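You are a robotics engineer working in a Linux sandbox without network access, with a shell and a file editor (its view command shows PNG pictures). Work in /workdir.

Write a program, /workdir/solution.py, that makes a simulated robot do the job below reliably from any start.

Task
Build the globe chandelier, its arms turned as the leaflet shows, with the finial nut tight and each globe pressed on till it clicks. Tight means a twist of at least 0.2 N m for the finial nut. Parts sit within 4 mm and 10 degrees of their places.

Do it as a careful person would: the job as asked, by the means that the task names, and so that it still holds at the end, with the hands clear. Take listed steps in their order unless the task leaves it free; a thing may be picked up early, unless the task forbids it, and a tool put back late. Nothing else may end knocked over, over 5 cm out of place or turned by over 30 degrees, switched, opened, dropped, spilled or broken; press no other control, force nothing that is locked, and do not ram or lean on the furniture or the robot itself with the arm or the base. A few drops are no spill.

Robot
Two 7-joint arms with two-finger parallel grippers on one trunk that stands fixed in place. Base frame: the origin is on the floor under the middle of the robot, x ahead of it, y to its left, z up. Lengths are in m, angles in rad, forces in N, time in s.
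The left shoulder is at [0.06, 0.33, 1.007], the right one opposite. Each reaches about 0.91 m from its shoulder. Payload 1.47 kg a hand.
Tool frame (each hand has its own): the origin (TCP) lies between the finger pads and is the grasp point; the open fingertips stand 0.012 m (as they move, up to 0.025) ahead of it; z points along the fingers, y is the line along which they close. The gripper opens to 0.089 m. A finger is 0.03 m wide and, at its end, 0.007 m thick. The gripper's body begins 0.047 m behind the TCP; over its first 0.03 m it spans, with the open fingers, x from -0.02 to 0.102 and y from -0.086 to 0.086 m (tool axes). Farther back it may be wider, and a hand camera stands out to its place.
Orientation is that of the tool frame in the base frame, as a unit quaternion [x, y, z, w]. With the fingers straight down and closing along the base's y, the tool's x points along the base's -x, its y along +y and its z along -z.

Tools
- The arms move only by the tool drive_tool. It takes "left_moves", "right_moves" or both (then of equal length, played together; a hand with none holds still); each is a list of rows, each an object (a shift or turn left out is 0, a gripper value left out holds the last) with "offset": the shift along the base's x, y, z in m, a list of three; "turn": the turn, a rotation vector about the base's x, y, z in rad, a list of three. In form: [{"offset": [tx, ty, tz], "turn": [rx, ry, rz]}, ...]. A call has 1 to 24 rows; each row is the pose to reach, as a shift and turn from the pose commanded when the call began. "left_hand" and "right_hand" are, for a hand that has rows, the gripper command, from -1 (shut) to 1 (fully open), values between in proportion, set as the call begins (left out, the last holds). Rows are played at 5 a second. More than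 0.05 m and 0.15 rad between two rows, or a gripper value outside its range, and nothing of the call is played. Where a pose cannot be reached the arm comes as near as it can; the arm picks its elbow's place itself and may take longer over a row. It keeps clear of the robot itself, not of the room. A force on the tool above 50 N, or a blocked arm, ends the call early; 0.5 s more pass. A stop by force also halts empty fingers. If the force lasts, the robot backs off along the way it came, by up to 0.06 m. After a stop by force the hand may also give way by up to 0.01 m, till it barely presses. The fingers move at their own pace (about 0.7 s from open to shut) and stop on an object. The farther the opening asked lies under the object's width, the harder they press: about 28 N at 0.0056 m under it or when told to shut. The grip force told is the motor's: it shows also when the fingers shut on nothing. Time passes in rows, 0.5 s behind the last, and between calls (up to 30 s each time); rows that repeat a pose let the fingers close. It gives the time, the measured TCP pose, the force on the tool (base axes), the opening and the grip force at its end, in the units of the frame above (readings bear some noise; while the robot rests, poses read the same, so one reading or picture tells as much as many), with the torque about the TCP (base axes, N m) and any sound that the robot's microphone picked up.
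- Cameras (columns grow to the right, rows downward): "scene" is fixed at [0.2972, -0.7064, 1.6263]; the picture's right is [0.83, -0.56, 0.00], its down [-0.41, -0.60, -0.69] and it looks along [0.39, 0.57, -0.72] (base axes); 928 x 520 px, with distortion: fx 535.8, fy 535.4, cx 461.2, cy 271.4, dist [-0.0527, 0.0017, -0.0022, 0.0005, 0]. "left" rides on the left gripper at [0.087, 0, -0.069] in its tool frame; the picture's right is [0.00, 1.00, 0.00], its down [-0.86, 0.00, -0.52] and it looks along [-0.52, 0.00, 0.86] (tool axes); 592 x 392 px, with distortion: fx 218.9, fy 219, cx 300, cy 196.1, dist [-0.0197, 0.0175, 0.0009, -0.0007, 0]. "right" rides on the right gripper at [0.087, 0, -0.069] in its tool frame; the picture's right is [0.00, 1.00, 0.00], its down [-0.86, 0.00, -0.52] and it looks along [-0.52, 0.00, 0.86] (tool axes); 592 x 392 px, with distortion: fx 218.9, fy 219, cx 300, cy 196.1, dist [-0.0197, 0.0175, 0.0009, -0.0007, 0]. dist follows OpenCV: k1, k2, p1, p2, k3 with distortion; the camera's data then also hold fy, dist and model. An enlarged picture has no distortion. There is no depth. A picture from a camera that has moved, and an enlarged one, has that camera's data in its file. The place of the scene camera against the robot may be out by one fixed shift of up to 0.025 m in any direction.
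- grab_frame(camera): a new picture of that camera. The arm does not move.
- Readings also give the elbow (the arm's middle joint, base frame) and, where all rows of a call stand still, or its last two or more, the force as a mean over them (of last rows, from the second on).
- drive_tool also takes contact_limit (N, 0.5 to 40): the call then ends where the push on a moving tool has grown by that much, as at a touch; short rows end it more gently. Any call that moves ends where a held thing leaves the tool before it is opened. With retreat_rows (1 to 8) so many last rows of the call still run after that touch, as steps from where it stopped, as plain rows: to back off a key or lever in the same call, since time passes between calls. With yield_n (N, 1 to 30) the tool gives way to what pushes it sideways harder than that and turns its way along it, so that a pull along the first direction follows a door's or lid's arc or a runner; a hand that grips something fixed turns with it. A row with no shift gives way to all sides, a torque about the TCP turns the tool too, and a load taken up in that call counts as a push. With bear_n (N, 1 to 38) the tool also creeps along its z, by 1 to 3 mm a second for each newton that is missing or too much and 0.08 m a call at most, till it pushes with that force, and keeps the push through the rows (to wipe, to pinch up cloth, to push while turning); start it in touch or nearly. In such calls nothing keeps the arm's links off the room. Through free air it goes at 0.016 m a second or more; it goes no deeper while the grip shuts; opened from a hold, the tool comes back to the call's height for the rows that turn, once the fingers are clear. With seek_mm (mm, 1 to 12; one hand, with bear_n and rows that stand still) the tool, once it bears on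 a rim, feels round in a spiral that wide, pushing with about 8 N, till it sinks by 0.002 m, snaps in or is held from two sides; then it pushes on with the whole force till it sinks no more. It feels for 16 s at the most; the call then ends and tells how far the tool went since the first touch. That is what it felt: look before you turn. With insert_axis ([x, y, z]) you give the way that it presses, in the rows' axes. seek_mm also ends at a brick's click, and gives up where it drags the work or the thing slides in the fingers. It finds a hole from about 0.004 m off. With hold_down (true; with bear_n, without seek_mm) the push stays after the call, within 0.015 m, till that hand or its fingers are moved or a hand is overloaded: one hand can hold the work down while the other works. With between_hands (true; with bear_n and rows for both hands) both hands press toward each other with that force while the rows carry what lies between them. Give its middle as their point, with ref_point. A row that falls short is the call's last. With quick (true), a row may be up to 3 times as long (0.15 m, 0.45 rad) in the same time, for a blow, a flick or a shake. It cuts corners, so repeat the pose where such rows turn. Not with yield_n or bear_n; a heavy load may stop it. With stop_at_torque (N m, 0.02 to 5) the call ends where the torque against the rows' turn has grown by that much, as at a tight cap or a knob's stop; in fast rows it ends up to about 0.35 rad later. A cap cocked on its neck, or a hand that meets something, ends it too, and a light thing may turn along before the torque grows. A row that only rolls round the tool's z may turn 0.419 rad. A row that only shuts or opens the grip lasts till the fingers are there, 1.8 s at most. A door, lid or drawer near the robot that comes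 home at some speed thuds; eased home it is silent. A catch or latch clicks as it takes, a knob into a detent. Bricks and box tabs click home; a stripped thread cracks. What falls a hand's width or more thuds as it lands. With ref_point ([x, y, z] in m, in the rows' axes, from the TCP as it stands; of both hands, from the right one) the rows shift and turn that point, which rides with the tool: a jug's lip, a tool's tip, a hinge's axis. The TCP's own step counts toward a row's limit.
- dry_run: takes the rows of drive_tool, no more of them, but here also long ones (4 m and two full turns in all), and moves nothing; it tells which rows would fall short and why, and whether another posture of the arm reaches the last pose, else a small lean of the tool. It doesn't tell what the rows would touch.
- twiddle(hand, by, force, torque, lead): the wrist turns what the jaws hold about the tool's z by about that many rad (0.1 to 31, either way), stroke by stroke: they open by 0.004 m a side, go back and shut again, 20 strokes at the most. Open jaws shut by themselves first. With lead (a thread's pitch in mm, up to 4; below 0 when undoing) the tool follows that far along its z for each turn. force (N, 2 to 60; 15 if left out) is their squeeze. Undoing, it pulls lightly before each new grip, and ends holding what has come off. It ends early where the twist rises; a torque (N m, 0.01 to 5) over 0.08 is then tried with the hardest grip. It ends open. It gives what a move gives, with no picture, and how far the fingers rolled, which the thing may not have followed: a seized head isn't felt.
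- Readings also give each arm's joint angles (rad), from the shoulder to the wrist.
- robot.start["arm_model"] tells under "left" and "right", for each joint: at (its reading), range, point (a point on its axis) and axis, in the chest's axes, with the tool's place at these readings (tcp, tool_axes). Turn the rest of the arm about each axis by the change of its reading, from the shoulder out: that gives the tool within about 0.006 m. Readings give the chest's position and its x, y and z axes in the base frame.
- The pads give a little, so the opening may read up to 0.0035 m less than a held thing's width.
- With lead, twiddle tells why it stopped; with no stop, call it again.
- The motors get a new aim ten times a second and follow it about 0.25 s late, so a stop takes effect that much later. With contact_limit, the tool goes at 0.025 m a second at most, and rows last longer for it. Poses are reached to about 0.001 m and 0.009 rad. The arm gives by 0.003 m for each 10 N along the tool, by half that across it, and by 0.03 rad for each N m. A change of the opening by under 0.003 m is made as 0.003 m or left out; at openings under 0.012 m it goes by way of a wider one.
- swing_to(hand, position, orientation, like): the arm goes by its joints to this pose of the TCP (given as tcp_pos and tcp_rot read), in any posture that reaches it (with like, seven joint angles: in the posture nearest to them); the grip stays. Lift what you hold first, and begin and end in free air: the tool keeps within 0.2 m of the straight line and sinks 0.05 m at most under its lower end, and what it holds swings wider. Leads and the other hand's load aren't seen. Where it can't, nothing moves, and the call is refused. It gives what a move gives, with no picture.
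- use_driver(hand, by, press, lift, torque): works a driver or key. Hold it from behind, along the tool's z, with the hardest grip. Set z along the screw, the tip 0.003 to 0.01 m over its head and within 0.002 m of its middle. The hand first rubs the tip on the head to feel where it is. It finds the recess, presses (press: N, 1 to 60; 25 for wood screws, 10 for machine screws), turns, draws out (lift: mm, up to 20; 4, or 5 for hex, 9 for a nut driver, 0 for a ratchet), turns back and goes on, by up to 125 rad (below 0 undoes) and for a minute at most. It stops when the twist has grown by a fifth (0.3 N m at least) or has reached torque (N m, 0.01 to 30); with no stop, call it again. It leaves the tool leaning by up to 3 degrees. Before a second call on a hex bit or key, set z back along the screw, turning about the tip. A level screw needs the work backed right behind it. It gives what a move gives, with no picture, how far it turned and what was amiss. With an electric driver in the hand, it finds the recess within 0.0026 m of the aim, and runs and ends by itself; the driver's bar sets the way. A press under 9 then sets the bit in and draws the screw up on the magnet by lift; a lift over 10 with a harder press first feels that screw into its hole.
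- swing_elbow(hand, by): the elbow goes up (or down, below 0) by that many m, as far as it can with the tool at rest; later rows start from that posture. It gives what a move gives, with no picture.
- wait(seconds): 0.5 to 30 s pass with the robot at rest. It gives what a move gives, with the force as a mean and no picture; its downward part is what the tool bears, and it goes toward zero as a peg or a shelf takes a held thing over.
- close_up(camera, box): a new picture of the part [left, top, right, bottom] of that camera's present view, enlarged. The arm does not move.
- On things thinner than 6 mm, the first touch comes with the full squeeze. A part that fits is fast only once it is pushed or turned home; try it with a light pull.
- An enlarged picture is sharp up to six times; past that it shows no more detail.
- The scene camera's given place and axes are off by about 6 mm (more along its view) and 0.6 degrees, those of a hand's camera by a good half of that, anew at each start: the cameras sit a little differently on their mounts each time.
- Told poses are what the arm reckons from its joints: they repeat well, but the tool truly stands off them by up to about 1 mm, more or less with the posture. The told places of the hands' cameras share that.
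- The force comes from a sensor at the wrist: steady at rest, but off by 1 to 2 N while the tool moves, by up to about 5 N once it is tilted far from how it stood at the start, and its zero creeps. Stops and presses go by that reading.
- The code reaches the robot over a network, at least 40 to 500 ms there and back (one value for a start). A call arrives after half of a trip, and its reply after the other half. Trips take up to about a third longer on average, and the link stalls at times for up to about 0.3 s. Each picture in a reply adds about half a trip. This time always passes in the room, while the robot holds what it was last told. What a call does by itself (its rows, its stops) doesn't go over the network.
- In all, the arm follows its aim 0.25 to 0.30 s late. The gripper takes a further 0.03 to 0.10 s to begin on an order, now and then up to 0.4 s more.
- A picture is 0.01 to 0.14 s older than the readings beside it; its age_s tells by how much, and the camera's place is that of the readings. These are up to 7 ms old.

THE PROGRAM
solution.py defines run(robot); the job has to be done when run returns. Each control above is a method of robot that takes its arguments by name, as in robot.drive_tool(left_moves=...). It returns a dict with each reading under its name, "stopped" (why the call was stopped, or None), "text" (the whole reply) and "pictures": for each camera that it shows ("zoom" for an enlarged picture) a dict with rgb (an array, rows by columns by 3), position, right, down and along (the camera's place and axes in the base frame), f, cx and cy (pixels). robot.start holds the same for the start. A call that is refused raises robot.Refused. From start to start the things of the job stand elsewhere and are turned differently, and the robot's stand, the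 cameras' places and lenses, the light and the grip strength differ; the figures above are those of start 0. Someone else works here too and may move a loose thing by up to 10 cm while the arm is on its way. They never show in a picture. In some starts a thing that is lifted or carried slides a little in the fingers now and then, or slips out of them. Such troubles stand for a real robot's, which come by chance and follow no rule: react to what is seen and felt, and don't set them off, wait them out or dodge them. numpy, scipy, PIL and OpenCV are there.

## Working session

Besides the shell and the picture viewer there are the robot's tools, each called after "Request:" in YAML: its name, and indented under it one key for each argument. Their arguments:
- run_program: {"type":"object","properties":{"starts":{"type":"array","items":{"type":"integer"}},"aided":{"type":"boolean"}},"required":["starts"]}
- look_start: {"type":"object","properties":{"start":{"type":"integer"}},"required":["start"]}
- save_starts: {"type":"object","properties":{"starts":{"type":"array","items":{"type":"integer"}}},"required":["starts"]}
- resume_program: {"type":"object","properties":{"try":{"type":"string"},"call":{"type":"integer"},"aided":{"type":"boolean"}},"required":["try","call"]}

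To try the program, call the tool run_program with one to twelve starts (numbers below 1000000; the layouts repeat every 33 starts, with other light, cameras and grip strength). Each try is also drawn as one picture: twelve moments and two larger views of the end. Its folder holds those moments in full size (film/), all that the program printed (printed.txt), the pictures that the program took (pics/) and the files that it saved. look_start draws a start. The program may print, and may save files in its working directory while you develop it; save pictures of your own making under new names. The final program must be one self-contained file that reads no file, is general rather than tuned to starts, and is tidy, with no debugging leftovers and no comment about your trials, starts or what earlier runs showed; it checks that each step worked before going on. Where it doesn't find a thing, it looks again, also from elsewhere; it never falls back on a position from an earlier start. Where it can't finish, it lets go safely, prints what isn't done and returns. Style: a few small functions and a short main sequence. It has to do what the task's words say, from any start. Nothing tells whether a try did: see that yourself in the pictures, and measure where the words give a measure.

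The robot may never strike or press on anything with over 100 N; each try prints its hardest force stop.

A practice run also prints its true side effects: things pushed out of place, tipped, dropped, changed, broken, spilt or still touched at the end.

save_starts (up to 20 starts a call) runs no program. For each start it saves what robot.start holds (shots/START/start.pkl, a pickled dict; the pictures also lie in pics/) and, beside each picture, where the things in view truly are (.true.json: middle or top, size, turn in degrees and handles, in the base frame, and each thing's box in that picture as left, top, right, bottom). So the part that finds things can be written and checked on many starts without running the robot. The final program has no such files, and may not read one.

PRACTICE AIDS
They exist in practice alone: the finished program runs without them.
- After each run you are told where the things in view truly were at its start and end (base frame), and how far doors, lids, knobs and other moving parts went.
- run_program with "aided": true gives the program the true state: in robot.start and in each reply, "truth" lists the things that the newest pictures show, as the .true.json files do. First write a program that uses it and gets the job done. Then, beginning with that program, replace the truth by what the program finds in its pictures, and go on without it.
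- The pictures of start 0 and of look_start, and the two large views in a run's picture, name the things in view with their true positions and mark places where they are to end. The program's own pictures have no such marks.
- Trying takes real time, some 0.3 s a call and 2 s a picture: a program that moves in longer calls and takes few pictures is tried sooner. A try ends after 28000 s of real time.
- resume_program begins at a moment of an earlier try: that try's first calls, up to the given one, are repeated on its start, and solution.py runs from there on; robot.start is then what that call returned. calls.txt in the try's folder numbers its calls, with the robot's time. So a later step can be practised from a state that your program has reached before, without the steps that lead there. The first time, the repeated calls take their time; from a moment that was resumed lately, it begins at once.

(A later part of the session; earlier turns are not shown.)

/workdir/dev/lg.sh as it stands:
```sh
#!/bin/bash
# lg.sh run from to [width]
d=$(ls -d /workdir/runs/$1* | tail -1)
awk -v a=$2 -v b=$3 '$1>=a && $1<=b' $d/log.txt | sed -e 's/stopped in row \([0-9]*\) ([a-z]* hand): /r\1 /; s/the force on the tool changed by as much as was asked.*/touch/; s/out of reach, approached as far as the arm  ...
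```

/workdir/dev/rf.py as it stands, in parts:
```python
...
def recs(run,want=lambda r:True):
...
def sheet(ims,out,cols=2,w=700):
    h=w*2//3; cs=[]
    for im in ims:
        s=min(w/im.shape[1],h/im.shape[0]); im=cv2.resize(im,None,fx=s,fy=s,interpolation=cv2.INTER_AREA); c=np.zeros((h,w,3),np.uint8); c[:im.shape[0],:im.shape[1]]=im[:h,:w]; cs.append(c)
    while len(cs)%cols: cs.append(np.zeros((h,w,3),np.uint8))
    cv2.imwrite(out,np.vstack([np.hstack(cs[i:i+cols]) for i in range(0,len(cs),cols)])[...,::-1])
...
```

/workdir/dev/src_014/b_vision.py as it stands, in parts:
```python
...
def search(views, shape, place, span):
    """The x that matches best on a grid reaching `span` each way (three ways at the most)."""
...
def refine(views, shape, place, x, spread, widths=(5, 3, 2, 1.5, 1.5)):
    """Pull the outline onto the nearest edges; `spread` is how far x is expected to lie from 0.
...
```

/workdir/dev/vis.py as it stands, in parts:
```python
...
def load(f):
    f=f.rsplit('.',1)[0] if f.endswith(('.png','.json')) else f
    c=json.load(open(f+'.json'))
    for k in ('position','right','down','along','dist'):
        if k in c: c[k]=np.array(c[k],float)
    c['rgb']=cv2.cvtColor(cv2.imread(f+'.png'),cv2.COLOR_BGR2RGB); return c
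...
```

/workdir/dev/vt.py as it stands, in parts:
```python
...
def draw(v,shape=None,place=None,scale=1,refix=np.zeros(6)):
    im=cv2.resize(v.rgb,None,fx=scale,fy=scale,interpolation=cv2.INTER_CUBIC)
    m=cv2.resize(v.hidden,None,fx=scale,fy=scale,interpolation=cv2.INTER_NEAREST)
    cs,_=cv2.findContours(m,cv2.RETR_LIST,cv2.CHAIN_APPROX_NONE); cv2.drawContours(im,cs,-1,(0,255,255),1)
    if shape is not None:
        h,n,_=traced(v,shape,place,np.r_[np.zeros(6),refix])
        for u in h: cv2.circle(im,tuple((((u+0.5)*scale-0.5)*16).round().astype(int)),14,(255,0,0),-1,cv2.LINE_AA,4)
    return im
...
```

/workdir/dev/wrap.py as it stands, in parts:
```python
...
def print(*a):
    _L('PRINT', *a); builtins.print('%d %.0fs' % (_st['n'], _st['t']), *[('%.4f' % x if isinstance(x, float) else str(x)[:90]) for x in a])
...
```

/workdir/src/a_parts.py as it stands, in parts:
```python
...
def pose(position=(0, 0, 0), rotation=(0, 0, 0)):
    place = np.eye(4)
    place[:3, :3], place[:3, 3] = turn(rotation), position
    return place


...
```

Request:
run_program:
  starts: [7,8,9,10,11,12,13,14]
  aided: true

```text
start 7: the program ran to its end; ended at 985 s after 555 calls; force stops 0; side effects: none; picture: runs/016_start7/film.png
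truly, at the start (base frame, m): chandelier stem middle [0.7, 0.038, 0.835], turned -102.0 degrees; long brass arm middle [0.697, 0.312, 0.76], turned 4.0 degrees; spacer sleeve middle [0.582, -0.442, 0.755], turned -81.0 degrees; medium brass arm middle [0.661, 0.413, 0.76], turned -12.0 degrees; spacer sleeve middle [0.665, -0.412, 0.755], turned -59.0 degrees; short brass arm middle [0.707, 0.227, 0.76], turned 12.0 degrees; opal globe middle [0.569, -0.25, 0.775], turned -90.0 degrees; opal globe middle [0.654, -0.25, 0.775], turned -90.0 degrees; opal globe middle [0.739, -0.25, 0.775], turned -90.0 degrees; opal globe middle [0.569, -0.335, 0.775], turned -90.0 degrees; opal globe middle [0.654, -0.335, 0.775], turned -90.0 degrees; opal globe middle [0.739, -0.335, 0.775], turned -90.0 degrees; finial nut middle [0.738, -0.427, 0.753], turned -117.0 degrees
truly, at the end (base frame, m): chandelier stem middle [0.567, -0.053, 0.835], turned -80.0 degrees; long brass arm middle [0.567, -0.053, 0.82], turned -81.0 degrees; spacer sleeve middle [0.567, -0.053, 0.835], turned -57.0 degrees; medium brass arm middle [0.567, -0.053, 0.87], turned -22.0 degrees; short brass arm middle [0.567, -0.053, 0.92], turned 38.0 degrees; opal globe middle [0.543, 0.095, 0.849], turned 134.0 degrees; opal globe middle [0.591, -0.201, 0.849], turned -80.0 degrees; opal globe middle [0.461, -0.01, 0.899], turned 161.0 degrees; opal globe middle [0.674, -0.096, 0.899], turned 40.0 degrees; opal globe middle [0.504, -0.102, 0.949], turned -124.0 degrees; opal globe middle [0.63, -0.004, 0.949], turned 100.0 degrees; finial nut middle [0.567, -0.053, 0.933], turned -127.0 degrees
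200 287s Trying again: the left hand stopped in row 5 (left hand): the held thing left the tool; th
246 346s Trying again: the finial nut is not in the fingers.
553 981s The chandelier is built.

start 8: the program ran to its end; ended at 899 s after 505 calls; force stops 0; side effects: none; picture: runs/016_start8/film.png
truly, at the start (base frame, m): chandelier stem middle [0.749, 0.024, 0.835], turned -99.0 degrees; long brass arm middle [0.69, 0.315, 0.76], turned -2.0 degrees; spacer sleeve middle [0.574, -0.417, 0.755], turned -75.0 degrees; medium brass arm middle [0.721, 0.409, 0.76], turned 6.0 degrees; spacer sleeve middle [0.665, -0.438, 0.755], turned -115.0 degrees; short brass arm middle [0.735, 0.211, 0.76], turned 20.0 degrees; opal globe middle [0.569, -0.25, 0.775], turned -90.0 degrees; opal globe middle [0.654, -0.25, 0.775], turned -90.0 degrees; opal globe middle [0.739, -0.25, 0.775], turned -90.0 degrees; opal globe middle [0.569, -0.335, 0.775], turned -90.0 degrees; opal globe middle [0.654, -0.335, 0.775], turned -90.0 degrees; opal globe middle [0.739, -0.335, 0.775], turned -90.0 degrees; finial nut middle [0.737, -0.427, 0.753], turned -53.0 degrees
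truly, at the end (base frame, m): chandelier stem middle [0.57, -0.051, 0.835], turned -80.0 degrees; long brass arm middle [0.57, -0.051, 0.82], turned -81.0 degrees; medium brass arm middle [0.57, -0.051, 0.87], turned -20.0 degrees; spacer sleeve middle [0.57, -0.051, 0.835], turned -162.0 degrees; short brass arm middle [0.57, -0.051, 0.92], turned 39.0 degrees; opal globe middle [0.545, 0.097, 0.849], turned 131.0 degrees; opal globe middle [0.595, -0.199, 0.849], turned -80.0 degrees; opal globe middle [0.462, -0.011, 0.899], turned -169.0 degrees; opal globe middle [0.678, -0.091, 0.899], turned 40.0 degrees; opal globe middle [0.632, -0.001, 0.949], turned 71.0 degrees; finial nut middle [0.57, -0.051, 0.933], turned -56.0 degrees
503 894s The chandelier is built.

start 9: the program ran to its end; ended at 1023 s after 512 calls; force stops 0; side effects: none; picture: runs/016_start9/film.png
truly, at the start (base frame, m): chandelier stem middle [0.682, 0.025, 0.835], turned -83.0 degrees; long brass arm middle [0.699, 0.305, 0.76], turned 5.0 degrees; spacer sleeve middle [0.567, -0.441, 0.755], turned -61.0 degrees; medium brass arm middle [0.641, 0.409, 0.76], turned 3.0 degrees; spacer sleeve middle [0.715, -0.439, 0.755], turned -66.0 degrees; short brass arm middle [0.734, 0.228, 0.76], turned 4.0 degrees; opal globe middle [0.569, -0.25, 0.775], turned -90.0 degrees; opal globe middle [0.654, -0.25, 0.775], turned -90.0 degrees; opal globe middle [0.739, -0.25, 0.775], turned -90.0 degrees; opal globe middle [0.569, -0.335, 0.775], turned -90.0 degrees; opal globe middle [0.654, -0.335, 0.775], turned -90.0 degrees; opal globe middle [0.739, -0.335, 0.775], turned -90.0 degrees; finial nut middle [0.77, -0.443, 0.753], turned -79.0 degrees
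truly, at the end (base frame, m): chandelier stem middle [0.565, -0.052, 0.835], turned -80.0 degrees; long brass arm middle [0.565, -0.052, 0.82], turned -81.0 degrees; spacer sleeve middle [0.566, -0.052, 0.835], turned -53.0 degrees; medium brass arm middle [0.566, -0.053, 0.87], turned -21.0 degrees; short brass arm middle [0.566, -0.052, 0.92], turned 38.0 degrees; opal globe middle [0.542, 0.096, 0.849], turned 136.0 degrees; opal globe middle [0.589, -0.201, 0.849], turned -81.0 degrees; opal globe middle [0.459, -0.011, 0.899], turned 156.0 degrees; opal globe middle [0.673, -0.095, 0.899], turned 39.0 degrees; opal globe middle [0.629, -0.003, 0.949], turned 40.0 degrees; finial nut middle [0.565, -0.052, 0.933], turned -91.0 degrees
510 1019s The chandelier is built.

start 10: the program ran to its end; ended at 937 s after 530 calls; force stops 0; side effects: none; picture: runs/016_start10/film.png
truly, at the start (base frame, m): chandelier stem middle [0.685, 0.001, 0.835], turned -126.0 degrees; long brass arm middle [0.685, 0.318, 0.76], turned 1.0 degrees; spacer sleeve middle [0.547, -0.439, 0.755], turned -71.0 degrees; medium brass arm middle [0.697, 0.399, 0.76], turned 3.0 degrees; spacer sleeve middle [0.688, -0.46, 0.755], turned -123.0 degrees; short brass arm middle [0.641, 0.222, 0.76], turned -26.0 degrees; opal globe middle [0.569, -0.25, 0.775], turned -90.0 degrees; opal globe middle [0.654, -0.25, 0.775], turned -90.0 degrees; opal globe middle [0.739, -0.25, 0.775], turned -90.0 degrees; opal globe middle [0.569, -0.334, 0.775], turned -85.0 degrees; opal globe middle [0.654, -0.335, 0.775], turned -90.0 degrees; opal globe middle [0.739, -0.335, 0.775], turned -90.0 degrees; finial nut middle [0.812, -0.411, 0.753], turned -58.0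 degrees
truly, at the end (base frame, m): chandelier stem middle [0.571, -0.049, 0.835], turned -139.0 degrees; long brass arm middle [0.572, -0.049, 0.82], turned -79.0 degrees; spacer sleeve middle [0.572, -0.049, 0.885], turned -60.0 degrees; medium brass arm middle [0.571, -0.049, 0.87], turned -19.0 degrees; short brass arm middle [0.571, -0.049, 0.92], turned 41.0 degrees; opal globe middle [0.544, 0.099, 0.849], turned 131.0 degrees; opal globe middle [0.599, -0.196, 0.849], turned -78.0 degrees; opal globe middle [0.463, -0.011, 0.899], turned 163.0 degrees; opal globe middle [0.68, -0.087, 0.899], turned 46.0 degrees; opal globe middle [0.511, -0.101, 0.949], turned 177.0 degrees; opal globe middle [0.632, 0.004, 0.949], turned 42.0 degrees; finial nut middle [0.571, -0.049, 0.933], turned -67.0 degrees
41 48s Trying again: the stem is not where it stood.
528 933s The chandelier is built.

start 11: the program ran to its end; ended at 940 s after 535 calls; force stops 0; side effects: none; picture: runs/016_start11/film.png
truly, at the start (base frame, m): chandelier stem middle [0.731, 0.024, 0.835], turned -114.0 degrees; long brass arm middle [0.664, 0.327, 0.76], turned 1.0 degrees; spacer sleeve middle [0.562, -0.464, 0.755], turned -70.0 degrees; medium brass arm middle [0.676, 0.395, 0.76], turned -3.0 degrees; spacer sleeve middle [0.771, -0.405, 0.755], turned -84.0 degrees; short brass arm middle [0.707, 0.209, 0.76], turned 13.0 degrees; opal globe middle [0.569, -0.25, 0.775], turned -90.0 degrees; opal globe middle [0.654, -0.25, 0.775], turned -90.0 degrees; opal globe middle [0.739, -0.25, 0.775], turned -90.0 degrees; opal globe middle [0.569, -0.335, 0.775], turned -90.0 degrees; opal globe middle [0.654, -0.335, 0.775], turned -90.0 degrees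; opal globe middle [0.739, -0.335, 0.775], turned -90.0 degrees; finial nut middle [0.695, -0.407, 0.753], turned -88.0 degrees
truly, at the end (base frame, m): chandelier stem middle [0.566, -0.052, 0.835], turned -81.0 degrees; long brass arm middle [0.567, -0.052, 0.82], turned -81.0 degrees; spacer sleeve middle [0.567, -0.052, 0.835], turned -69.0 degrees; medium brass arm middle [0.567, -0.052, 0.87], turned -21.0 degrees; short brass arm middle [0.567, -0.052, 0.92], turned 39.0 degrees; opal globe middle [0.542, 0.096, 0.849], turned 129.0 degrees; opal globe middle [0.591, -0.2, 0.849], turned -81.0 degrees; opal globe middle [0.459, -0.01, 0.899], turned 160.0 degrees; opal globe middle [0.674, -0.094, 0.899], turned 39.0 degrees; opal globe middle [0.629, -0.002, 0.949], turned 40.0 degrees; finial nut middle [0.566, -0.052, 0.933], turned -97.0 degrees
161 236s Trying again: the left hand stopped in row 4 (left hand): the held thing left the tool; th
533 936s The chandelier is built.

start 12: the program ran to its end; ended at 485 s after 338 calls; force stops 0; side effects: none; picture: runs/016_start12/film.png
truly, at the start (base frame, m): chandelier stem middle [0.762, 0.006, 0.835], turned -99.0 degrees; long brass arm middle [0.73, 0.31, 0.76], turned 1.0 degrees; spacer sleeve middle [0.617, -0.472, 0.755], turned -79.0 degrees; medium brass arm middle [0.743, 0.413, 0.76], turned 5.0 degrees; spacer sleeve middle [0.689, -0.468, 0.755], turned -107.0 degrees; short brass arm middle [0.603, 0.158, 0.76], turned 18.0 degrees; opal globe middle [0.569, -0.25, 0.775], turned -90.0 degrees; opal globe middle [0.654, -0.25, 0.775], turned -90.0 degrees; opal globe middle [0.739, -0.25, 0.775], turned -90.0 degrees; opal globe middle [0.569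, -0.335, 0.775], turned -90.0 degrees; opal globe middle [0.654, -0.335, 0.775], turned -90.0 degrees; opal globe middle [0.739, -0.335, 0.775], turned -90.0 degrees; finial nut middle [0.756, -0.45, 0.753], turned -98.0 degrees
truly, at the end (base frame, m): chandelier stem middle [0.569, -0.049, 0.835], turned -80.0 degrees; long brass arm middle [0.569, -0.049, 0.82], turned -78.0 degrees; spacer sleeve middle [0.57, -0.049, 0.835], turned -54.0 degrees; medium brass arm middle [0.569, -0.049, 0.87], turned -19.0 degrees; spacer sleeve middle [0.569, -0.05, 0.885], turned 130.0 degrees; short brass arm middle [0.603, 0.158, 0.76], turned 18.0 degrees; opal globe middle [0.569, -0.25, 0.775], turned -90.0 degrees; opal globe middle [0.654, -0.25, 0.775], turned -90.0 degrees; opal globe middle [0.739, -0.25, 0.775], turned -90.0 degrees; opal globe middle [0.569, -0.335, 0.775], turned -90.0 degrees; opal globe middle [0.654, -0.335, 0.775], turned -90.0 degrees; opal globe middle [0.739, -0.335, 0.775], turned -90.0 degrees; finial nut middle [0.756, -0.45, 0.753], turned -98.0 degrees
107 160s Trying again: the sleeve is not in the fingers.
212 315s Trying again: the short arm is not in the fingers.
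228 336s Trying again: the short arm is not in the fingers.
248 362s Trying again: the short arm is not in the fingers.
264 384s Trying again: the short arm is not in the fingers.
284 409s Trying again: the short arm is not in the fingers.
300 434s Trying again: the short arm is not in the fingers.
320 459s Trying again: the short arm is not in the fingers.
336 481s Stopped: the short arm is not in the fingers. Not done: putting on the short arm, putting

start 13: the program ran to its end; ended at 971 s after 513 calls; force stops 0; side effects: none; picture: runs/016_start13/film.png
truly, at the start (base frame, m): chandelier stem middle [0.705, 0.043, 0.835], turned -83.0 degrees; long brass arm middle [0.682, 0.301, 0.76], turned -4.0 degrees; spacer sleeve middle [0.66, -0.475, 0.755], turned -110.0 degrees; medium brass arm middle [0.755, 0.429, 0.76], turned 32.0 degrees; spacer sleeve middle [0.597, -0.407, 0.755], turned -99.0 degrees; short brass arm middle [0.71, 0.196, 0.76], turned -12.0 degrees; opal globe middle [0.567, -0.25, 0.775], turned -90.0 degrees; opal globe middle [0.654, -0.25, 0.775], turned -90.0 degrees; opal globe middle [0.739, -0.25, 0.775], turned -90.0 degrees; opal globe middle [0.568, -0.334, 0.775], turned -98.0 degrees; opal globe middle [0.654, -0.335, 0.775], turned -90.0 degrees; opal globe middle [0.739, -0.335, 0.775], turned -90.0 degrees; finial nut middle [0.817, -0.444, 0.753], turned -109.0 degrees
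truly, at the end (base frame, m): chandelier stem middle [0.57, -0.049, 0.835], turned -79.0 degrees; long brass arm middle [0.57, -0.049, 0.82], turned -81.0 degrees; spacer sleeve middle [0.57, -0.049, 0.835], turned -89.0 degrees; medium brass arm middle [0.57, -0.049, 0.87], turned -21.0 degrees; short brass arm middle [0.57, -0.049, 0.92], turned 39.0 degrees; opal globe middle [0.546, 0.099, 0.849], turned 106.0 degrees; opal globe middle [0.595, -0.197, 0.849], turned -81.0 degrees; opal globe middle [0.463, -0.008, 0.899], turned 161.0 degrees; opal globe middle [0.678, -0.09, 0.899], turned 26.0 degrees; opal globe middle [0.632, 0.002, 0.949], turned 40.0 degrees; finial nut middle [0.57, -0.049, 0.933], turned -119.0 degrees
511 966s The chandelier is built.

start 14: the program ran to its end; ended at 883 s after 504 calls; force stops 0; side effects: none; picture: runs/016_start14/film.png
truly, at the start (base frame, m): chandelier stem middle [0.69, -0.008, 0.835], turned -103.0 degrees; long brass arm middle [0.73, 0.303, 0.76], turned 0.0 degrees; spacer sleeve middle [0.53, -0.417, 0.755], turned -117.0 degrees; medium brass arm middle [0.743, 0.413, 0.76], turned 5.0 degrees; spacer sleeve middle [0.644, -0.423, 0.755], turned -109.0 degrees; short brass arm middle [0.703, 0.136, 0.76], turned 8.0 degrees; opal globe middle [0.569, -0.25, 0.775], turned -90.0 degrees; opal globe middle [0.654, -0.25, 0.775], turned -90.0 degrees; opal globe middle [0.739, -0.25, 0.775], turned -90.0 degrees; opal globe middle [0.569, -0.335, 0.775], turned -90.0 degrees; opal globe middle [0.654, -0.335, 0.775], turned -90.0 degrees; opal globe middle [0.739, -0.335, 0.775], turned -90.0 degrees; finial nut middle [0.716, -0.446, 0.753], turned -90.0 degrees
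truly, at the end (base frame, m): chandelier stem middle [0.572, -0.048, 0.835], turned -80.0 degrees; long brass arm middle [0.572, -0.048, 0.82], turned -81.0 degrees; medium brass arm middle [0.572, -0.048, 0.87], turned -20.0 degrees; spacer sleeve middle [0.572, -0.048, 0.835], turned -120.0 degrees; short brass arm middle [0.572, -0.048, 0.92], turned 40.0 degrees; opal globe middle [0.548, 0.1, 0.849], turned 129.0 degrees; opal globe middle [0.596, -0.196, 0.849], turned -75.0 degrees; opal globe middle [0.464, -0.008, 0.899], turned -170.0 degrees; opal globe middle [0.68, -0.088, 0.899], turned 42.0 degrees; opal globe middle [0.634, 0.003, 0.949], turned 103.0 degrees; finial nut middle [0.572, -0.048, 0.933], turned -101.0 degrees
502 879s The chandelier is built.
```

```bash
cd /workdir; dev/lg.sh 016_start12 200 230 220 | sed -e 's/ T \[[^]]*\]//'; echo; dev/lg.sh 016_start12 95 108 220 | sed -e 's/ T \[[^]]*\]//'
```

```text
200 300s l travel<find [0.6001 0.3303 1.0299] y20 l0.2 F [0.1,0.2,0.5] g 0.0889 q 0.0 0.2 -2.8 
201 300s SPOT short arm ['0.612 0.158 15','0.682 0.180 15','0.572 0.698 -66']
203 300s FIT find short arm [202,203] (0.6060 0.1567 0.7409 y17.7 r0.0 p-0.0) q0.83 d [-6.2 0.3 0.9] truth [0.603,0.158] z0.740 y18 t0
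204 303s l grip<release [0.5999 0.3302 1.0301] y20 l0.1 F [0.0,0.1,0.8] g 0.036 q 0.0 0.2 -2.8 
205 306s l travel<take [0.5847 0.1509 1.015 ] y17 l0.2 F [0.2,0.3,0.6] g 0.036 q 0.2 0.3 -2.5 
206 308s l travel<take [0.585 0.15 0.8486] y17 l0.2 F [0.2,0.3,0.9] g 0.036 q 0.2 0.4 -2.5 
208 308s FIT take short arm [207,208] (0.6034 0.1563 0.7417 y17.9 r-0.0 p-0.0) q0.69 d [-2.6 0.4 0.7] truth [0.603,0.158] z0.740 y18 t0
209 310s l take<pick_up [0.5636 0.1432 0.8195] y17 l0.2 F [0.1,0.3,0.6] g 0.036 q 0.2 0.4 -2.4 
210 313s l take<pick_up [0.5647 0.1436 0.7735] y18 l0.2 F [0.6,0.9,2.6] g 0.036 q 0.3 0.5 -2.4 STOP r2 touch
211 314s l grip<release [0.5645 0.1436 0.7735] y18 l0.1 F [0.8,1.1,2.8] g 0.036 q 0.3 0.5 -2.4 
212 315s l take<pick_up [0.5623 0.1435 0.8483] y18 l0.2 F [0.3,0.3,0.4] g 0.036 q 0.2 0.4 -2.4 
212 315s PRINT Trying again: the short arm is not in the fingers.
213 317s l travel<park [0.5617 0.143 1.0149] y18 l0.2 F [0.5,0.0,0.3] g 0.036 q 0.2 0.2 -2.4 
214 319s l travel<park [0.4588 0.3596 1.0292] y45 l0.3 F [-0.3,0.0,0.3] g 0.036 q -0.0 -0.3 -2.4 
215 320s l grip<release [0.459 0.3595 1.0294] y45 l0.2 F [0.2,0.2,0.6] g 0.0889 q 0.0 -0.3 -2.4 
216 322s l travel<find [0.601 0.33 1.0302] y20 l0.0 F [0.0,0.6,0.8] g 0.0889 q 0.0 0.2 -2.8 
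217 322s SPOT short arm ['0.612 0.160 15','0.682 0.178 12']
219 322s FIT find short arm [218,219] (0.6059 0.1567 0.7412 y17.7 r0.0 p-0.0) q0.82 d [-6.8 -1.7 1.2] truth [0.603,0.158] z0.740 y18 t0
220 325s l grip<release [0.6005 0.33 1.0304] y20 l0.3 F [-0.3,0.4,1.0] g 0.036 q 0.0 0.2 -2.8 
221 327s l travel<take [0.5853 0.15 1.0147] y18 l0.4 F [0.0,0.2,0.7] g 0.036 q 0.2 0.3 -2.5 
222 329s l travel<take [0.5848 0.1502 0.8484] y18 l0.4 F [-0.2,-0.2,0.5] g 0.036 q 0.2 0.4 -2.5 
224 329s FIT take short arm [223,224] (0.6034 0.1564 0.7413 y17.9 r-0.0 p-0.0) q0.67 d [-2.5 0.5 0.1] truth [0.603,0.158] z0.740 y18 t0
225 331s l take<pick_up [0.563 0.1435 0.8194] y18 l0.4 F [-0.1,0.3,0.9] g 0.036 q 0.2 0.4 -2.4 
226 334s l take<pick_up [0.5648 0.1434 0.7736] y18 l0.7 F [0.4,-0.1,2.8] g 0.036 q 0.2 0.5 -2.4 STOP r2 touch
227 334s l grip<release [0.5645 0.1436 0.7737] y18 l0.4 F [0.9,0.6,3.2] g 0.036 q 0.2 0.5 -2.4 
228 336s l take<pick_up [0.562 0.1438 0.8475] y18 l0.3 F [0.1,-0.2,0.6] g 0.036 q 0.2 0.4 -2.4 
228 336s PRINT Trying again: the short arm is not in the fingers.
229 337s l travel<park [0.5616 0.1439 1.0143] y18 l0.3 F [0.3,0.1,0.4] g 0.036 q 0.2 0.2 -2.4 
230 339s l travel<park [0.4591 0.3597 1.0299] y45 l0.3 F [0.2,0.5,0.3] g 0.036 q -0.0 -0.3 -2.4 

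95 146s r grip<release [ 0.4598 -0.3601 1.0301] y-45 l0.2 F [-0.1,0.2,-0.1] g 0.0889 q -0.0 -0.3 -2.4 
96 148s r travel<find [ 0.6002 -0.3296 1.0294] y-20 l0.3 F [-0.3,-0.2,-0.3] g 0.0889 q 0.0 0.2 -2.8 
97 148s SPOT sleeve ['0.612 -0.464 0','0.684 -0.466 0']
98 148s FIT find sleeve [98] (0.6162 -0.4736 0.7406 y-0.0 r-0.0 p-0.0) q1.00 d [ 4.2 -9.6 0.6] truth [0.617,-0.472] z0.740 y-79 t0
99 149s r grip<release [ 0.6001 -0.3296 1.0292] y-20 l0.3 F [-0.2,0.2,0.0] g 0.05 q 0.0 0.2 -2.8 
100 151s r travel<take [ 0.6333 -0.4845 1.0155] y-30 l0.3 F [0.0,0.1,-0.3] g 0.05 q -0.2 0.4 -2.9 
101 153s r travel<take [ 0.6332 -0.4835 0.8556] y-30 l0.3 F [0.0,0.3,0.0] g 0.05 q -0.2 0.5 -2.9 
102 153s FIT take sleeve [102] (0.6158 -0.4724 0.7416 y-30.0 r-0.0 p-0.0) q0.97 d [-0.9 0.9 1. ] truth [0.617,-0.472] z0.740 y-79 t0
103 154s r take<pick_up [ 0.6161 -0.4722 0.8278] y-30 l0.4 F [0.0,0.3,0.2] g 0.05 q -0.2 0.5 -2.9 
104 157s r take<pick_up [ 0.6156 -0.4726 0.7763] y-30 l0.4 F [0.0,0.3,-0.1] g 0.05 q -0.1 0.6 -2.9 
105 158s r grip<take [ 0.6157 -0.4726 0.7766] y-30 l0.4 F [0.0,0.5,0.0] g 0.0 q -0.1 0.6 -2.9 
106 159s r grip<release [ 0.6157 -0.4726 0.7766] y-30 l0.4 F [0.0,0.4,-0.1] g 0.05 q -0.1 0.6 -2.9 
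107 160s r take<pick_up [ 0.615 -0.4727 0.8561] y-30 l0.2 F [0.1,0.8,-0.5] g 0.05 q -0.2 0.5 -2.9 
107 160s PRINT Trying again: the sleeve is not in the fingers.
108 162s r travel<park [ 0.6155 -0.4729 1.0156] y-30 l0.2 F [-0.1,0.1,0.1] g 0.0504 q -0.2 0.3 -2.9 
```

```bash
cd /workdir && python - <<'EOF'
import json,glob,numpy as np
for s in range(20):
    T={}
    for f in glob.glob(f'shots/{s}/pics/*.true.json'):
        j=json.load(open(f)); j=j if isinstance(j,list) else j.get('things',j)
        for t in j: T[(t['name'],tuple(np.round(t['centre'][:2],2)))]=t
    row=[]
    for key,reach in (('short',.08),('long',.15),('medium',.115)):
        for t in T.values():
            if key in t['name']:
                c=np.array(t['centre'][:2]); a=np.radians(t['yaw']); d=np.array([np.cos(a),np.sin(a)])
                e=c-reach*d*np.sign(d[0]); row.append('%s (%.3f %.3f %3.0f)'%(key,*c,t['yaw'])+(' near end %.3f'%np.hypot(*(e-(.544,.098))) if key=='short' else ''))
    row+=['%s(%.3f %.3f)'%(t['name'][:2],*t['centre'][:2]) for t in T.values() if any(k in t['name'] for k in('stem','sleeve','nut'))]
    print(s,*row)
EOF
for s in 7 10 11; do grep -B12 "PRINT Trying" runs/016_start$s/log.txt | sed -e 's/ T \[[^]]*\]//; s/, /,/g; s/  */ /g' | cut -c1-200; echo; done
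```

```text
0 short (0.673 0.242   8) near end 0.142 long (0.690 0.315  -2) medium (0.728 0.425   7) ch(0.739 0.041) sp(0.576 -0.455) sp(0.710 -0.396) fi(0.758 -0.461)
1 short (0.696 0.204  -3) near end 0.132 long (0.706 0.303  -5) medium (0.686 0.415 -11) ch(0.674 -0.006) sp(0.586 -0.406) sp(0.651 -0.431) fi(0.726 -0.423)
2 short (0.748 0.165   2) near end 0.140 long (0.749 0.302   3) medium (0.697 0.417  11) ch(0.700 -0.043) sp(0.537 -0.406) sp(0.603 -0.448) fi(0.726 -0.449)
3 short (0.739 0.149 -32) near end 0.158 long (0.754 0.291   1) medium (0.666 0.382  18) ch(0.673 -0.019) sp(0.592 -0.413) sp(0.720 -0.427) fi(0.766 -0.453)
4 short (0.763 0.199  14) near end 0.163 long (0.752 0.324  -1) medium (0.656 0.418  16) ch(0.694 0.026) sp(0.571 -0.409) sp(0.645 -0.401) fi(0.727 -0.427)
5 short (0.677 0.204 -16) near end 0.140 long (0.754 0.306  -1) medium (0.668 0.429  22) ch(0.737 0.005) sp(0.549 -0.448) sp(0.729 -0.403) fi(0.736 -0.461)
6 short (0.603 0.182  -9) near end 0.099 long (0.689 0.302  -3) medium (0.633 0.391  14) ch(0.709 -0.031) sp(0.704 -0.473) sp(0.651 -0.460) fi(0.825 -0.329)
7 short (0.707 0.227  12) near end 0.141 long (0.697 0.312   4) medium (0.661 0.413 -12) ch(0.700 0.038) sp(0.582 -0.442) sp(0.665 -0.412) fi(0.738 -0.427)
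8 short (0.735 0.211  20) near end 0.144 long (0.690 0.315  -2) medium (0.721 0.409   6) ch(0.749 0.024) sp(0.574 -0.417) sp(0.665 -0.438) fi(0.737 -0.427)
9 short (0.734 0.228   4) near end 0.166 long (0.699 0.305   5) medium (0.641 0.409   3) ch(0.682 0.025) sp(0.567 -0.441) sp(0.715 -0.439) fi(0.770 -0.443)
10 short (0.641 0.222 -26) near end 0.161 long (0.685 0.318   1) medium (0.697 0.399   3) ch(0.685 0.001) sp(0.547 -0.439) sp(0.688 -0.460) fi(0.812 -0.411)
11 short (0.707 0.209  13) near end 0.126 long (0.664 0.327   1) medium (0.676 0.395  -3) ch(0.731 0.024) sp(0.562 -0.464) sp(0.771 -0.405) fi(0.695 -0.407)
12 short (0.603 0.158  18) near end 0.039 long (0.730 0.310   1) medium (0.743 0.413   5) ch(0.762 0.006) sp(0.617 -0.472) sp(0.689 -0.468) fi(0.756 -0.450)
13 short (0.710 0.196 -12) near end 0.144 long (0.682 0.301  -4) medium (0.755 0.429  32) ch(0.705 0.043) sp(0.660 -0.475) sp(0.597 -0.407) fi(0.817 -0.444)
14 short (0.703 0.136   8) near end 0.084 long (0.730 0.303   0) medium (0.743 0.413   5) ch(0.690 -0.008) sp(0.530 -0.417) sp(0.644 -0.423) fi(0.716 -0.446)
15 short (0.691 0.220  -9) near end 0.151 long (0.692 0.318  -2) medium (0.734 0.429  25) ch(0.733 0.046) sp(0.535 -0.417) sp(0.586 -0.414) fi(0.734 -0.422)
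16 short (0.618 0.243  13) near end 0.127 long (0.697 0.329   1) medium (0.632 0.415   0) ch(0.699 0.023) sp(0.574 -0.415) sp(0.665 -0.440) fi(0.795 -0.422)
17 short (0.680 0.228   8) near end 0.132 long (0.709 0.313  -5) medium (0.641 0.418  13) ch(0.711 -0.037) sp(0.585 -0.429) sp(0.702 -0.409) fi(0.700 -0.457)
18 short (0.660 0.182   4) near end 0.086 long (0.681 0.301   2) medium (0.785 0.395  -4) ch(0.690 0.025) sp(0.625 -0.460) sp(0.669 -0.444) fi(0.711 -0.417)
19 short (0.701 0.183 -12) near end 0.129 long (0.677 0.312  -7) medium (0.706 0.414   4) ch(0.748 -0.014) sp(0.665 -0.464) sp(0.555 -0.440) fi(0.711 -0.425)
187 270s l travel<find [0.6003 0.3297 1.0311] y20 l0.3 F [0.1,0.1,0.0] g 0.0887 q -0.0 0.2 -2.8 
188 270s SPOT short arm ['0.716 0.228 12','0.640 0.212 12']
190 270s FIT find short arm [189,190] (0.7077 0.2272 0.7418 y12.1 r-0.0 p-0.0) q0.85 d [-8.3 1. 1.8] truth [0.707,0.227] z0.740 y12 t0
191 274s l grip<release [0.5998 0.3297 1.0298] y20 l0.3 F [0.0,-0.1,0.1] g 0.0355 q -0.0 0.2 -2.8 
192 276s l travel<take [0.6861 0.2232 1.0164] y12 l0.0 F [-0.3,0.0,0.0] g 0.0355 q 0.1 0.6 -2.7 
193 278s l travel<take [0.6857 0.2232 0.8493] y12 l0.3 F [0.4,-0.1,-0.2] g 0.0355 q 0.1 0.7 -2.7 
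195 278s FIT take short arm [194,195] (0.7066 0.2275 0.7418 y12.1 r-0.0 p-0.0) q0.84 d [-0.9 0.5 0. ] truth [0.707,0.227] z0.740 y12 t0
196 280s l take<pick_up [0.666 0.2182 0.8196] y12 l0.3 F [0.4,-0.1,0.2] g 0.0355 q 0.1 0.6 -2.7 
197 283s l take<pick_up [0.6663 0.2187 0.7692] y12 l0.3 F [-0.1,0.2,0.3] g 0.0355 q 0.1 0.7 -2.7 
198 284s l grip<take [0.6664 0.2188 0.7693] y12 l0.3 F [-0.2,0.1,0.1] g 0.012 q 0.1 0.7 -2.7 
199 286s l take<pick_up [0.6657 0.2189 0.8491] y12 l0.2 F [0.0,0.2,-2.1] g 0.012 q 0.1 0.6 -2.7 
200 287s l travel<look_past_load [0.6649 0.2184 1.0072] y12 l0.2 F [-0.1,-0.1,-0.8] g 0.0 q 0.1 0.5 -2.7 STOP stopped in row 5 (left hand): the held thing left the tool; the commanded pose is now the 
200 287s PRINT Trying again: the left hand stopped in row 5 (left hand): the held thing left the tool; the commanded pose is now the measured one.
--
235 332s r travel<find [ 0.6003 -0.3298 1.0292] y-20 l0.3 F [-0.1,-0.7,0.1] g 0.0883 q 0.0 0.2 -2.8 
236 332s SPOT finial nut ['0.736 -0.426 0']
237 332s FIT find finial nut [237] (0.7388 -0.4278 0.7404 y-0.0 r-0.0 p0.0) q0.97 d [ 2.8 -1.8 0.4] truth [0.738,-0.427] z0.740 y-117 t0
238 333s r grip<release [ 0.6001 -0.3298 1.0297] y-20 l0.1 F [-0.2,-0.3,-0.3] g 0.0496 q 0.0 0.2 -2.8 
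239 335s r travel<take [ 0.7085 -0.4387 1.0145] y-60 l0.1 F [-0.1,-0.6,-0.4] g 0.0496 q -0.1 0.8 -2.3 
240 337s r travel<take [ 0.749 -0.4449 0.851 ] y-60 l0.1 F [-0.4,-0.4,-0.4] g 0.0496 q -0.1 1.0 -2.3 
241 337s FIT take finial nut [241] (0.7369 -0.4268 0.7411 y-60.0 r-0.0 p0.0) q0.99 d [-1.8 -1.1 0.7] truth [0.738,-0.427] z0.740 y-117 t0
242 339s r take<pick_up [ 0.7367 -0.4274 0.8197] y-60 l0.1 F [-0.5,-0.1,-0.5] g 0.0496 q -0.1 0.9 -2.3 
243 342s r take<pick_up [ 0.7368 -0.4268 0.77 ] y-60 l0.1 F [0.0,-0.5,-0.2] g 0.0496 q -0.1 1.0 -2.3 
244 343s r grip<take [ 0.7368 -0.4268 0.77 ] y-60 l0.1 F [-0.1,-0.5,-0.3] g 0.0 q -0.1 1.0 -2.3 
245 344s r grip<release [ 0.7368 -0.4268 0.77 ] y-60 l0.1 F [-0.1,-0.6,-0.2] g 0.05 q -0.1 1.0 -2.3 
246 346s r take<pick_up [ 0.7374 -0.4271 0.8506] y-60 l0.1 F [-0.6,-0.5,-0.3] g 0.05 q -0.1 0.9 -2.3 
246 346s PRINT Trying again: the finial nut is not in the fingers.

23 31s l bring_stem [ 0.5712 -0.0482 0.853 ] y10 l49.9 F [-1.6,4.4,-0.2] g 0.0139 q 0.8 0.5 -1.1 
24 32s l grip<release [ 0.5702 -0.0501 0.8535] y10 l49.9 F [-1.4,2.4,1.1] g 0.0505 q 0.8 0.5 -1.1 
25 34s l bring_stem [ 0.5103 -0.0604 0.9046] y10 l50.0 F [-1.4,2.4,0.9] g 0.0505 q 0.9 0.3 -1.1 
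27 34s FIT bring_stem stem [26,27] (0.5723 -0.0495 0.7430 y98.8 r-0.0 p0.0) q0.74 d [ 0.1 -2.4 3. ] truth [0.571,-0.049] z0.740 y-139 t0
28 35s l grip<release [ 0.5103 -0.0604 0.9044] y10 l50.0 F [-1.6,2.4,0.9] g 0.0888 q 0.9 0.3 -1.1 
29 37s l travel<calibrate [ 0.5101 -0.0605 1.0146] y10 l49.9 F [-1.5,2.3,0.4] g 0.0888 q 0.9 0.2 -1.4 
30 39s l travel<calibrate [ 0.5389 -0.0272 1.0164] y8 l0.3 F [-0.3,-0.7,0.5] g 0.0888 q 0.6 0.4 -2.3 
33 42s l travel<calibrate [ 0.5409 -0.0247 1.0149] y99 l0.0 F [-0.2,0.3,-0.1] g 0.0888 q 0.7 0.4 -0.8 
36 45s l travel<calibrate [ 0.5402 -0.0259 1.0144] y-172 l0.1 F [0.1,0.4,-0.1] g 0.0888 q 0.9 0.5 0.7 
39 48s l travel<calibrate [ 0.5405 -0.0253 1.0151] y-81 l0.3 F [-0.1,0.3,-0.2] g 0.0888 q 1.1 0.5 2.2 
41 48s CAL [31] [ 1.22 0.56 -0. -0.01 -0.02 1.92 1.36 -0.23 -0.93 0.51 0.07 0.02] q0.52
41 48s CAL [31] [ 1.34 0.76 0. 0.08 0.03 2.23 0.21 -2.16 -0.54 0.2 0.24 0.16] q0.25
41 48s PRINT Trying again: the stem is not where it stood.

148 219s l travel<find [0.6005 0.3299 1.0296] y20 l0.3 F [-0.4,0.1,-0.1] g 0.0888 q 0.2 0.2 -2.8 
149 219s SPOT medium arm ['0.682 0.394 -3','0.688 0.204 12','0.786 0.388 -3']
151 219s FIT find medium arm [150,151] (0.6761 0.3945 0.7411 y-3.3 r0.0 p-0.0) q0.92 d [-5.9 0.1 1.1] truth [0.676,0.395] z0.740 y-3 t0
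152 222s l grip<release [0.6003 0.33 1.0301] y20 l0.2 F [-0.3,0.1,0.2] g 0.0361 q 0.2 0.2 -2.8 
153 224s l travel<take [0.6364 0.3945 1.0151] y-3 l0.1 F [-0.2,0.0,-0.1] g 0.0361 q -0.8 0.5 -3.1 
154 227s l travel<take [0.6359 0.3982 0.8496] y-3 l0.3 F [-0.3,0.0,0.1] g 0.0361 q -0.8 0.7 -3.0 
156 227s FIT take medium arm [155,156] (0.6756 0.3943 0.7416 y-3.3 r0.0 p-0.0) q0.63 d [-0.6 -0.2 0.5] truth [0.676,0.395] z0.740 y-3 t0
157 228s l take<pick_up [0.6154 0.3987 0.8198] y-3 l0.3 F [-0.2,0.0,0.1] g 0.0361 q -0.8 0.6 -2.9 
158 231s l take<pick_up [0.6152 0.3976 0.7685] y-3 l0.3 F [-0.2,0.1,0.1] g 0.0361 q -0.8 0.7 -2.9 
159 232s l grip<take [0.6152 0.3979 0.7687] y-3 l0.3 F [-0.6,0.2,1.3] g 0.012 q -0.8 0.7 -2.9 
160 235s l take<pick_up [0.6156 0.3981 0.8486] y-3 l0.3 F [-0.4,0.0,-1.9] g 0.012 q -0.9 0.6 -3.0 
161 236s l travel<look_past_load [0.6159 0.3975 0.9663] y-3 l0.2 F [-0.4,0.1,-0.1] g 0.0 q -0.9 0.5 -3.1 STOP stopped in row 4 (left hand): the held thing left the tool; the commanded pose is now the 
161 236s PRINT Trying again: the left hand stopped in row 4 (left hand): the held thing left the tool; the commanded pose is now the measured one.
```

```bash
cd /workdir && grep CAL runs/016_start*/log.txt | awk 'NR%2==0' | sed 's/runs.016_//; s/  */ /g' | cut -c1-150; python - <<'EOF'
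import sys; sys.path.insert(0,'dev')
from rf import *
rs=[r for r in recs('016_start10',lambda r:r['kind']=='cal')]
r=rs[1]; shape,place,x0,spread,(x,q)=r['rest']
ims=[]
for v in r['views']:
    v.fix=v.fix+x[6:]
    ims.append(draw(v,[np.array(p,float) for p in shape],place@pose(x[:3],x[3:6])))
sheet(ims,'/tmp/o.png',4,400)
EOF
```

```text
start10/log.txt:41 48s CAL [31] [ 1.34 0.76 0. 0.08 0.03 2.23 0.21 -2.16 -0.54 0.2 0.24 0.16] q0.25
start10/log.txt:57 72s CAL [47] [ 1.33 0.8 0. 0.09 -0.09 2.18 0.17 -3.39 -0.76 -0.02 0.23 0.21] q0.68
start10/log.txt:73 95s CAL [63] [-0.71 -0.71 -0. -0.04 0. -0.24 -0.4 1.91 -2.1 -0.36 0.05 0.04] q0.48
start11/log.txt:45 61s CAL [35] [ 0.31 6.5 -0. 0.07 -0.08 0.92 0.29 -1.25 -7.93 -0.11 0.02 -0.06] q0.83
start11/log.txt:61 87s CAL [51] [ 0.7 0.42 -0. 0.1 0.03 0.07 0.93 3.16 -0.12 -0.25 -0.13 -0.07] q0.81
start12/log.txt:42 59s CAL [32] [-0.79 0.1 -0. 0.04 0.02 2.44 -0.28 -0.95 -3.19 -0.2 -0.09 -0.08] q0.59
start12/log.txt:58 83s CAL [48] [ 0.6 1.88 -0. 0.16 0.04 -0.66 3.66 3.51 -0.4 0.09 0.13 -0.03] q0.84
start13/log.txt:46 68s CAL [36] [-4.34 3.57 -0. 0.13 -0.12 0.95 -3.93 -0.14 -5.23 -0.07 -0.17 0.06] q0.82
start13/log.txt:62 93s CAL [52] [-1.69 -0.24 -0. 0.17 0.22 -0.04 -3.54 -2.21 -3.06 -0.28 -0.01 0.17] q0.81
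start14/log.txt:40 49s CAL [30] [-0.33 2.07 0. -0.03 -0.1 -1.05 -0.88 -1.84 -0.95 -0.05 -0. -0.1 ] q0.90
start14/log.txt:56 72s CAL [46] [ 1.49 1.57 0. 0.16 -0.02 -0.03 -0.78 -1.64 -0.12 -0.21 0.05 0.11] q0.72
start7/log.txt:43 58s CAL [33] [ 2.94 1.71 -0. 0. -0.04 3.06 2.29 -2.1 -1.55 0.32 0.13 -0.01] q0.89
start7/log.txt:59 80s CAL [49] [-0.34 0.86 -0. 0.03 0.07 0.13 -3.84 -1.41 -2.78 0.03 -0.38 -0.09] q0.86
start8/log.txt:46 57s CAL [36] [-3.22 0.29 -0. 0. -0.18 0.7 -4.31 0.03 -3.77 -0.16 0.17 0.22] q0.81
start8/log.txt:62 80s CAL [52] [ 0.91 0.43 0. 0.03 -0.11 -0.15 1.2 -0.81 -0.08 -0.77 0.1 0.08] q0.70
start9/log.txt:42 58s CAL [32] [ 2.36 3.32 -0. -0.03 -0.08 0.57 1.66 -0.82 -5.61 -0.15 0.21 0.04] q0.90
start9/log.txt:58 85s CAL [48] [ 0.21 0.94 -0. 0.02 -0.09 -0.28 -1.01 2.39 -6.35 -0.56 0.01 0.02] q0.85
```

View /tmp/o.png

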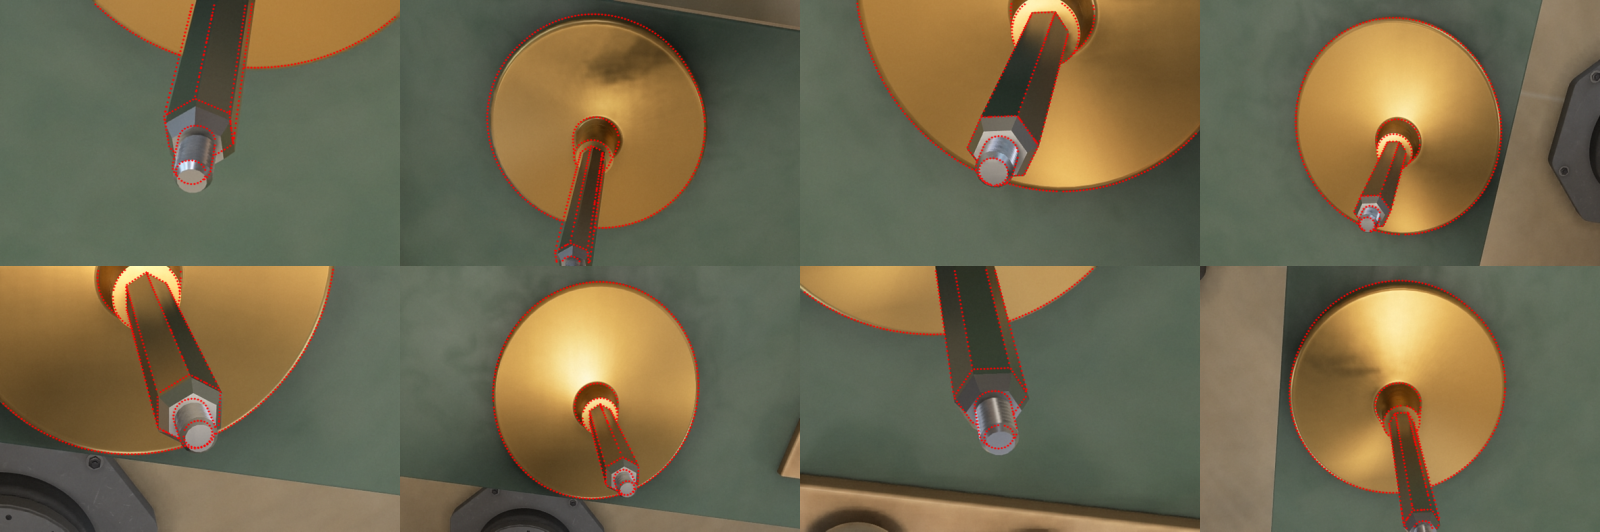

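```bash
cd /workdir && cat > dev/margins.py <<'EOF'
import sys,glob,re,collections,numpy as np
Q=collections.defaultdict(list)
for d in sorted(glob.glob('/workdir/runs/%s_start*'%sys.argv[1]),key=lambda s:int(s.split('start')[-1])):
    L=open(d+'/log.txt').read().splitlines(); s=d.split('start')[-1]
    F=lambda l:np.array(eval(re.search(r' F (\[.*?\])',l).group(1)))
    P=lambda l:np.array(re.search(r'\[([-\d. ]+)\] y',l).group(1).split(),float)
    clicks=[(l.split()[3][:7],F(L[i-1])[2] if ' F ' in L[i-1] else 0,F(l)[2]) for i,l in enumerate(L) if 'snap' in l]
    th=[l for l in L if ' start_thread' in l]; tw=[float(re.search(r"rolled': ([-\d.]+)",l).group(1)) for l in L if 'fingers rolled' in l]
    heard=collections.Counter(re.search(r"heard': '([^']*)",l).group(1)+':'+l.split()[3].split('<')[0] for l in L if 'heard' in l and 'snap' not in l)
    print(s,'click',' '.join('%s%.0f'%('' if c[0].startswith('press') else c[0],max(c[1:])) for c in clicks),'| pull',' '.join('%.1f/%.1fN'%((P(b)-P(a))[2]*1000,F(b)[2]) for a,b in zip(th,th[1:]) if F(b)[2]<F(a)[2]-1 or P(b)[2]-P(a)[2]>.001),'| rolled %.0f'%sum(tw),'| maxF %.0f'%max(np.linalg.norm(F(l)) for l in L if ' F [' in l and 'press' not in l),dict(heard), 'OOR',sum('out of reach' in l for l in L))
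    best={}
    for l in L:
        m=re.match(r'(\d+) \d+s FIT (\w+) ([a-z ]+) \[.* q([\d.]+)',l)
        if m: k=(m.group(2),m.group(3)); best[k,m.group(1)]=max(best.get((k,m.group(1)),0),float(m.group(4)))
    for (k,n),q in best.items(): Q[k].append((q,s,n))
for k,v in sorted(Q.items()):
    v.sort(); print('%-28s n%3d med %.2f low'%(' '.join(k),len(v),v[len(v)//2][0]),' '.join('%.2f(%s:%s)'%x for x in v[:5] if x[0]<.7))
EOF
python dev/margins.py 016
```

```text
7 click 18 19 19 18 17 19 | pull 0.0/-6.0N | rolled 36 | maxF 11 {'thud:travel': 1} OOR 0
8 click 19 19 20 19 20 20 | pull 0.1/-6.9N | rolled 35 | maxF 15 {} OOR 0
9 click 17 19 18 19 15 18 | pull 0.0/-7.0N | rolled 39 | maxF 14 {} OOR 0
10 click 16 21 15 18 20 17 | pull 0.0/-6.3N | rolled 34 | maxF 14 {} OOR 0
11 click 19 17 16 20 20 19 | pull 0.0/-5.7N | rolled 37 | maxF 16 {'thud:travel': 1} OOR 0
12 click  | pull  | rolled 0 | maxF 13 {} OOR 0
13 click 17 17 16 18 15 18 | pull 0.1/-6.1N | rolled 34 | maxF 15 {} OOR 0
14 click 19 13 19 20 20 18 | pull 0.1/-5.8N | rolled 35 | maxF 14 {} OOR 0
bring_stem stem              n 16 med 0.71 low 0.45(7:15) 0.53(12:15) 0.61(8:15) 0.64(14:26) 0.66(9:15)
check_hold finial nut        n  7 med 0.95 low 
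check_hold globe             n 42 med 0.98 low 
check_hold long arm          n  8 med 0.85 low 
check_hold medium arm        n  8 med 0.83 low 
check_hold short arm         n  7 med 0.84 low 
check_hold sleeve            n 16 med 0.99 low 
find finial nut              n 12 med 0.98 low 
find globe                   n 49 med 0.99 low 0.23(9:369) 0.23(9:397) 0.24(8:360) 0.25(7:439) 0.25(8:389)
find long arm                n 10 med 0.57 low 0.03(10:81) 0.38(13:70) 0.47(9:66) 0.48(10:83) 0.55(13:72)
find medium arm              n  9 med 0.92 low 
find short arm               n 16 med 0.82 low 0.56(10:199)
find sleeve                  n 18 med 1.00 low 
find stem                    n  8 med 0.91 low 
seen_on_seat finial nut      n  7 med 0.96 low 
seen_on_seat globe           n 42 med 1.00 low 
seen_on_seat long arm        n  9 med 0.70 low 0.57(10:112) 0.65(11:100) 0.66(12:91) 0.67(9:91)
seen_on_seat medium arm      n  8 med 0.72 low 0.69(12:167) 0.69(9:146)
seen_on_seat short arm       n  7 med 0.90 low 
seen_on_seat sleeve          n 16 med 0.80 low 
sight socket                 n 42 med 0.89 low 
sight stem                   n 46 med 0.82 low 0.65(14:207) 0.66(11:241) 0.69(13:246) 0.69(7:283)
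survey stem                  n  3 med 0.69 low 0.68(12:234) 0.69(12:270)
take finial nut              n 12 med 0.99 low 
take globe                   n 42 med 1.00 low 
take long arm                n  8 med 0.63 low 0.56(10:88) 0.58(12:71) 0.59(13:77) 0.60(8:75) 0.63(11:74)
take medium arm              n  9 med 0.65 low 0.53(10:148) 0.60(12:143) 0.60(9:128) 0.63(11:156) 0.65(11:175)
take short arm               n 16 med 0.74 low 0.64(12:296) 0.66(12:316) 0.66(12:332) 0.67(12:224) 0.67(12:280)
take sleeve                  n 18 med 1.00 low 
```

```bash
cd /workdir && python - <<'EOF'
import sys; sys.path.insert(0,'dev')
from rf import *
ims=[]
for run,i in (('016_start7',15),('016_start12',15),('016_start9',66),('016_start13',70),('016_start10',148),('016_start10',88)):
    for r in recs(run,lambda r:i in r['ids']):
        shape=[np.array(p,float) for p in r['rest'][0]]; p=r['rest'][-1][0]
        for v in r['views']:
            q=refine([v],shape,p,np.zeros(12),[1e-6],(1.5,))[1]
            im=draw(v,shape,p); cv2.putText(im,'%s %d q%.2f'%(run[4:],v.picture['id'],q),(4,30),0,1,(255,255,0),2); ims.append(im)
sheet(ims,'/tmp/o.png',4,440)
EOF
```

```text
(no output)
```

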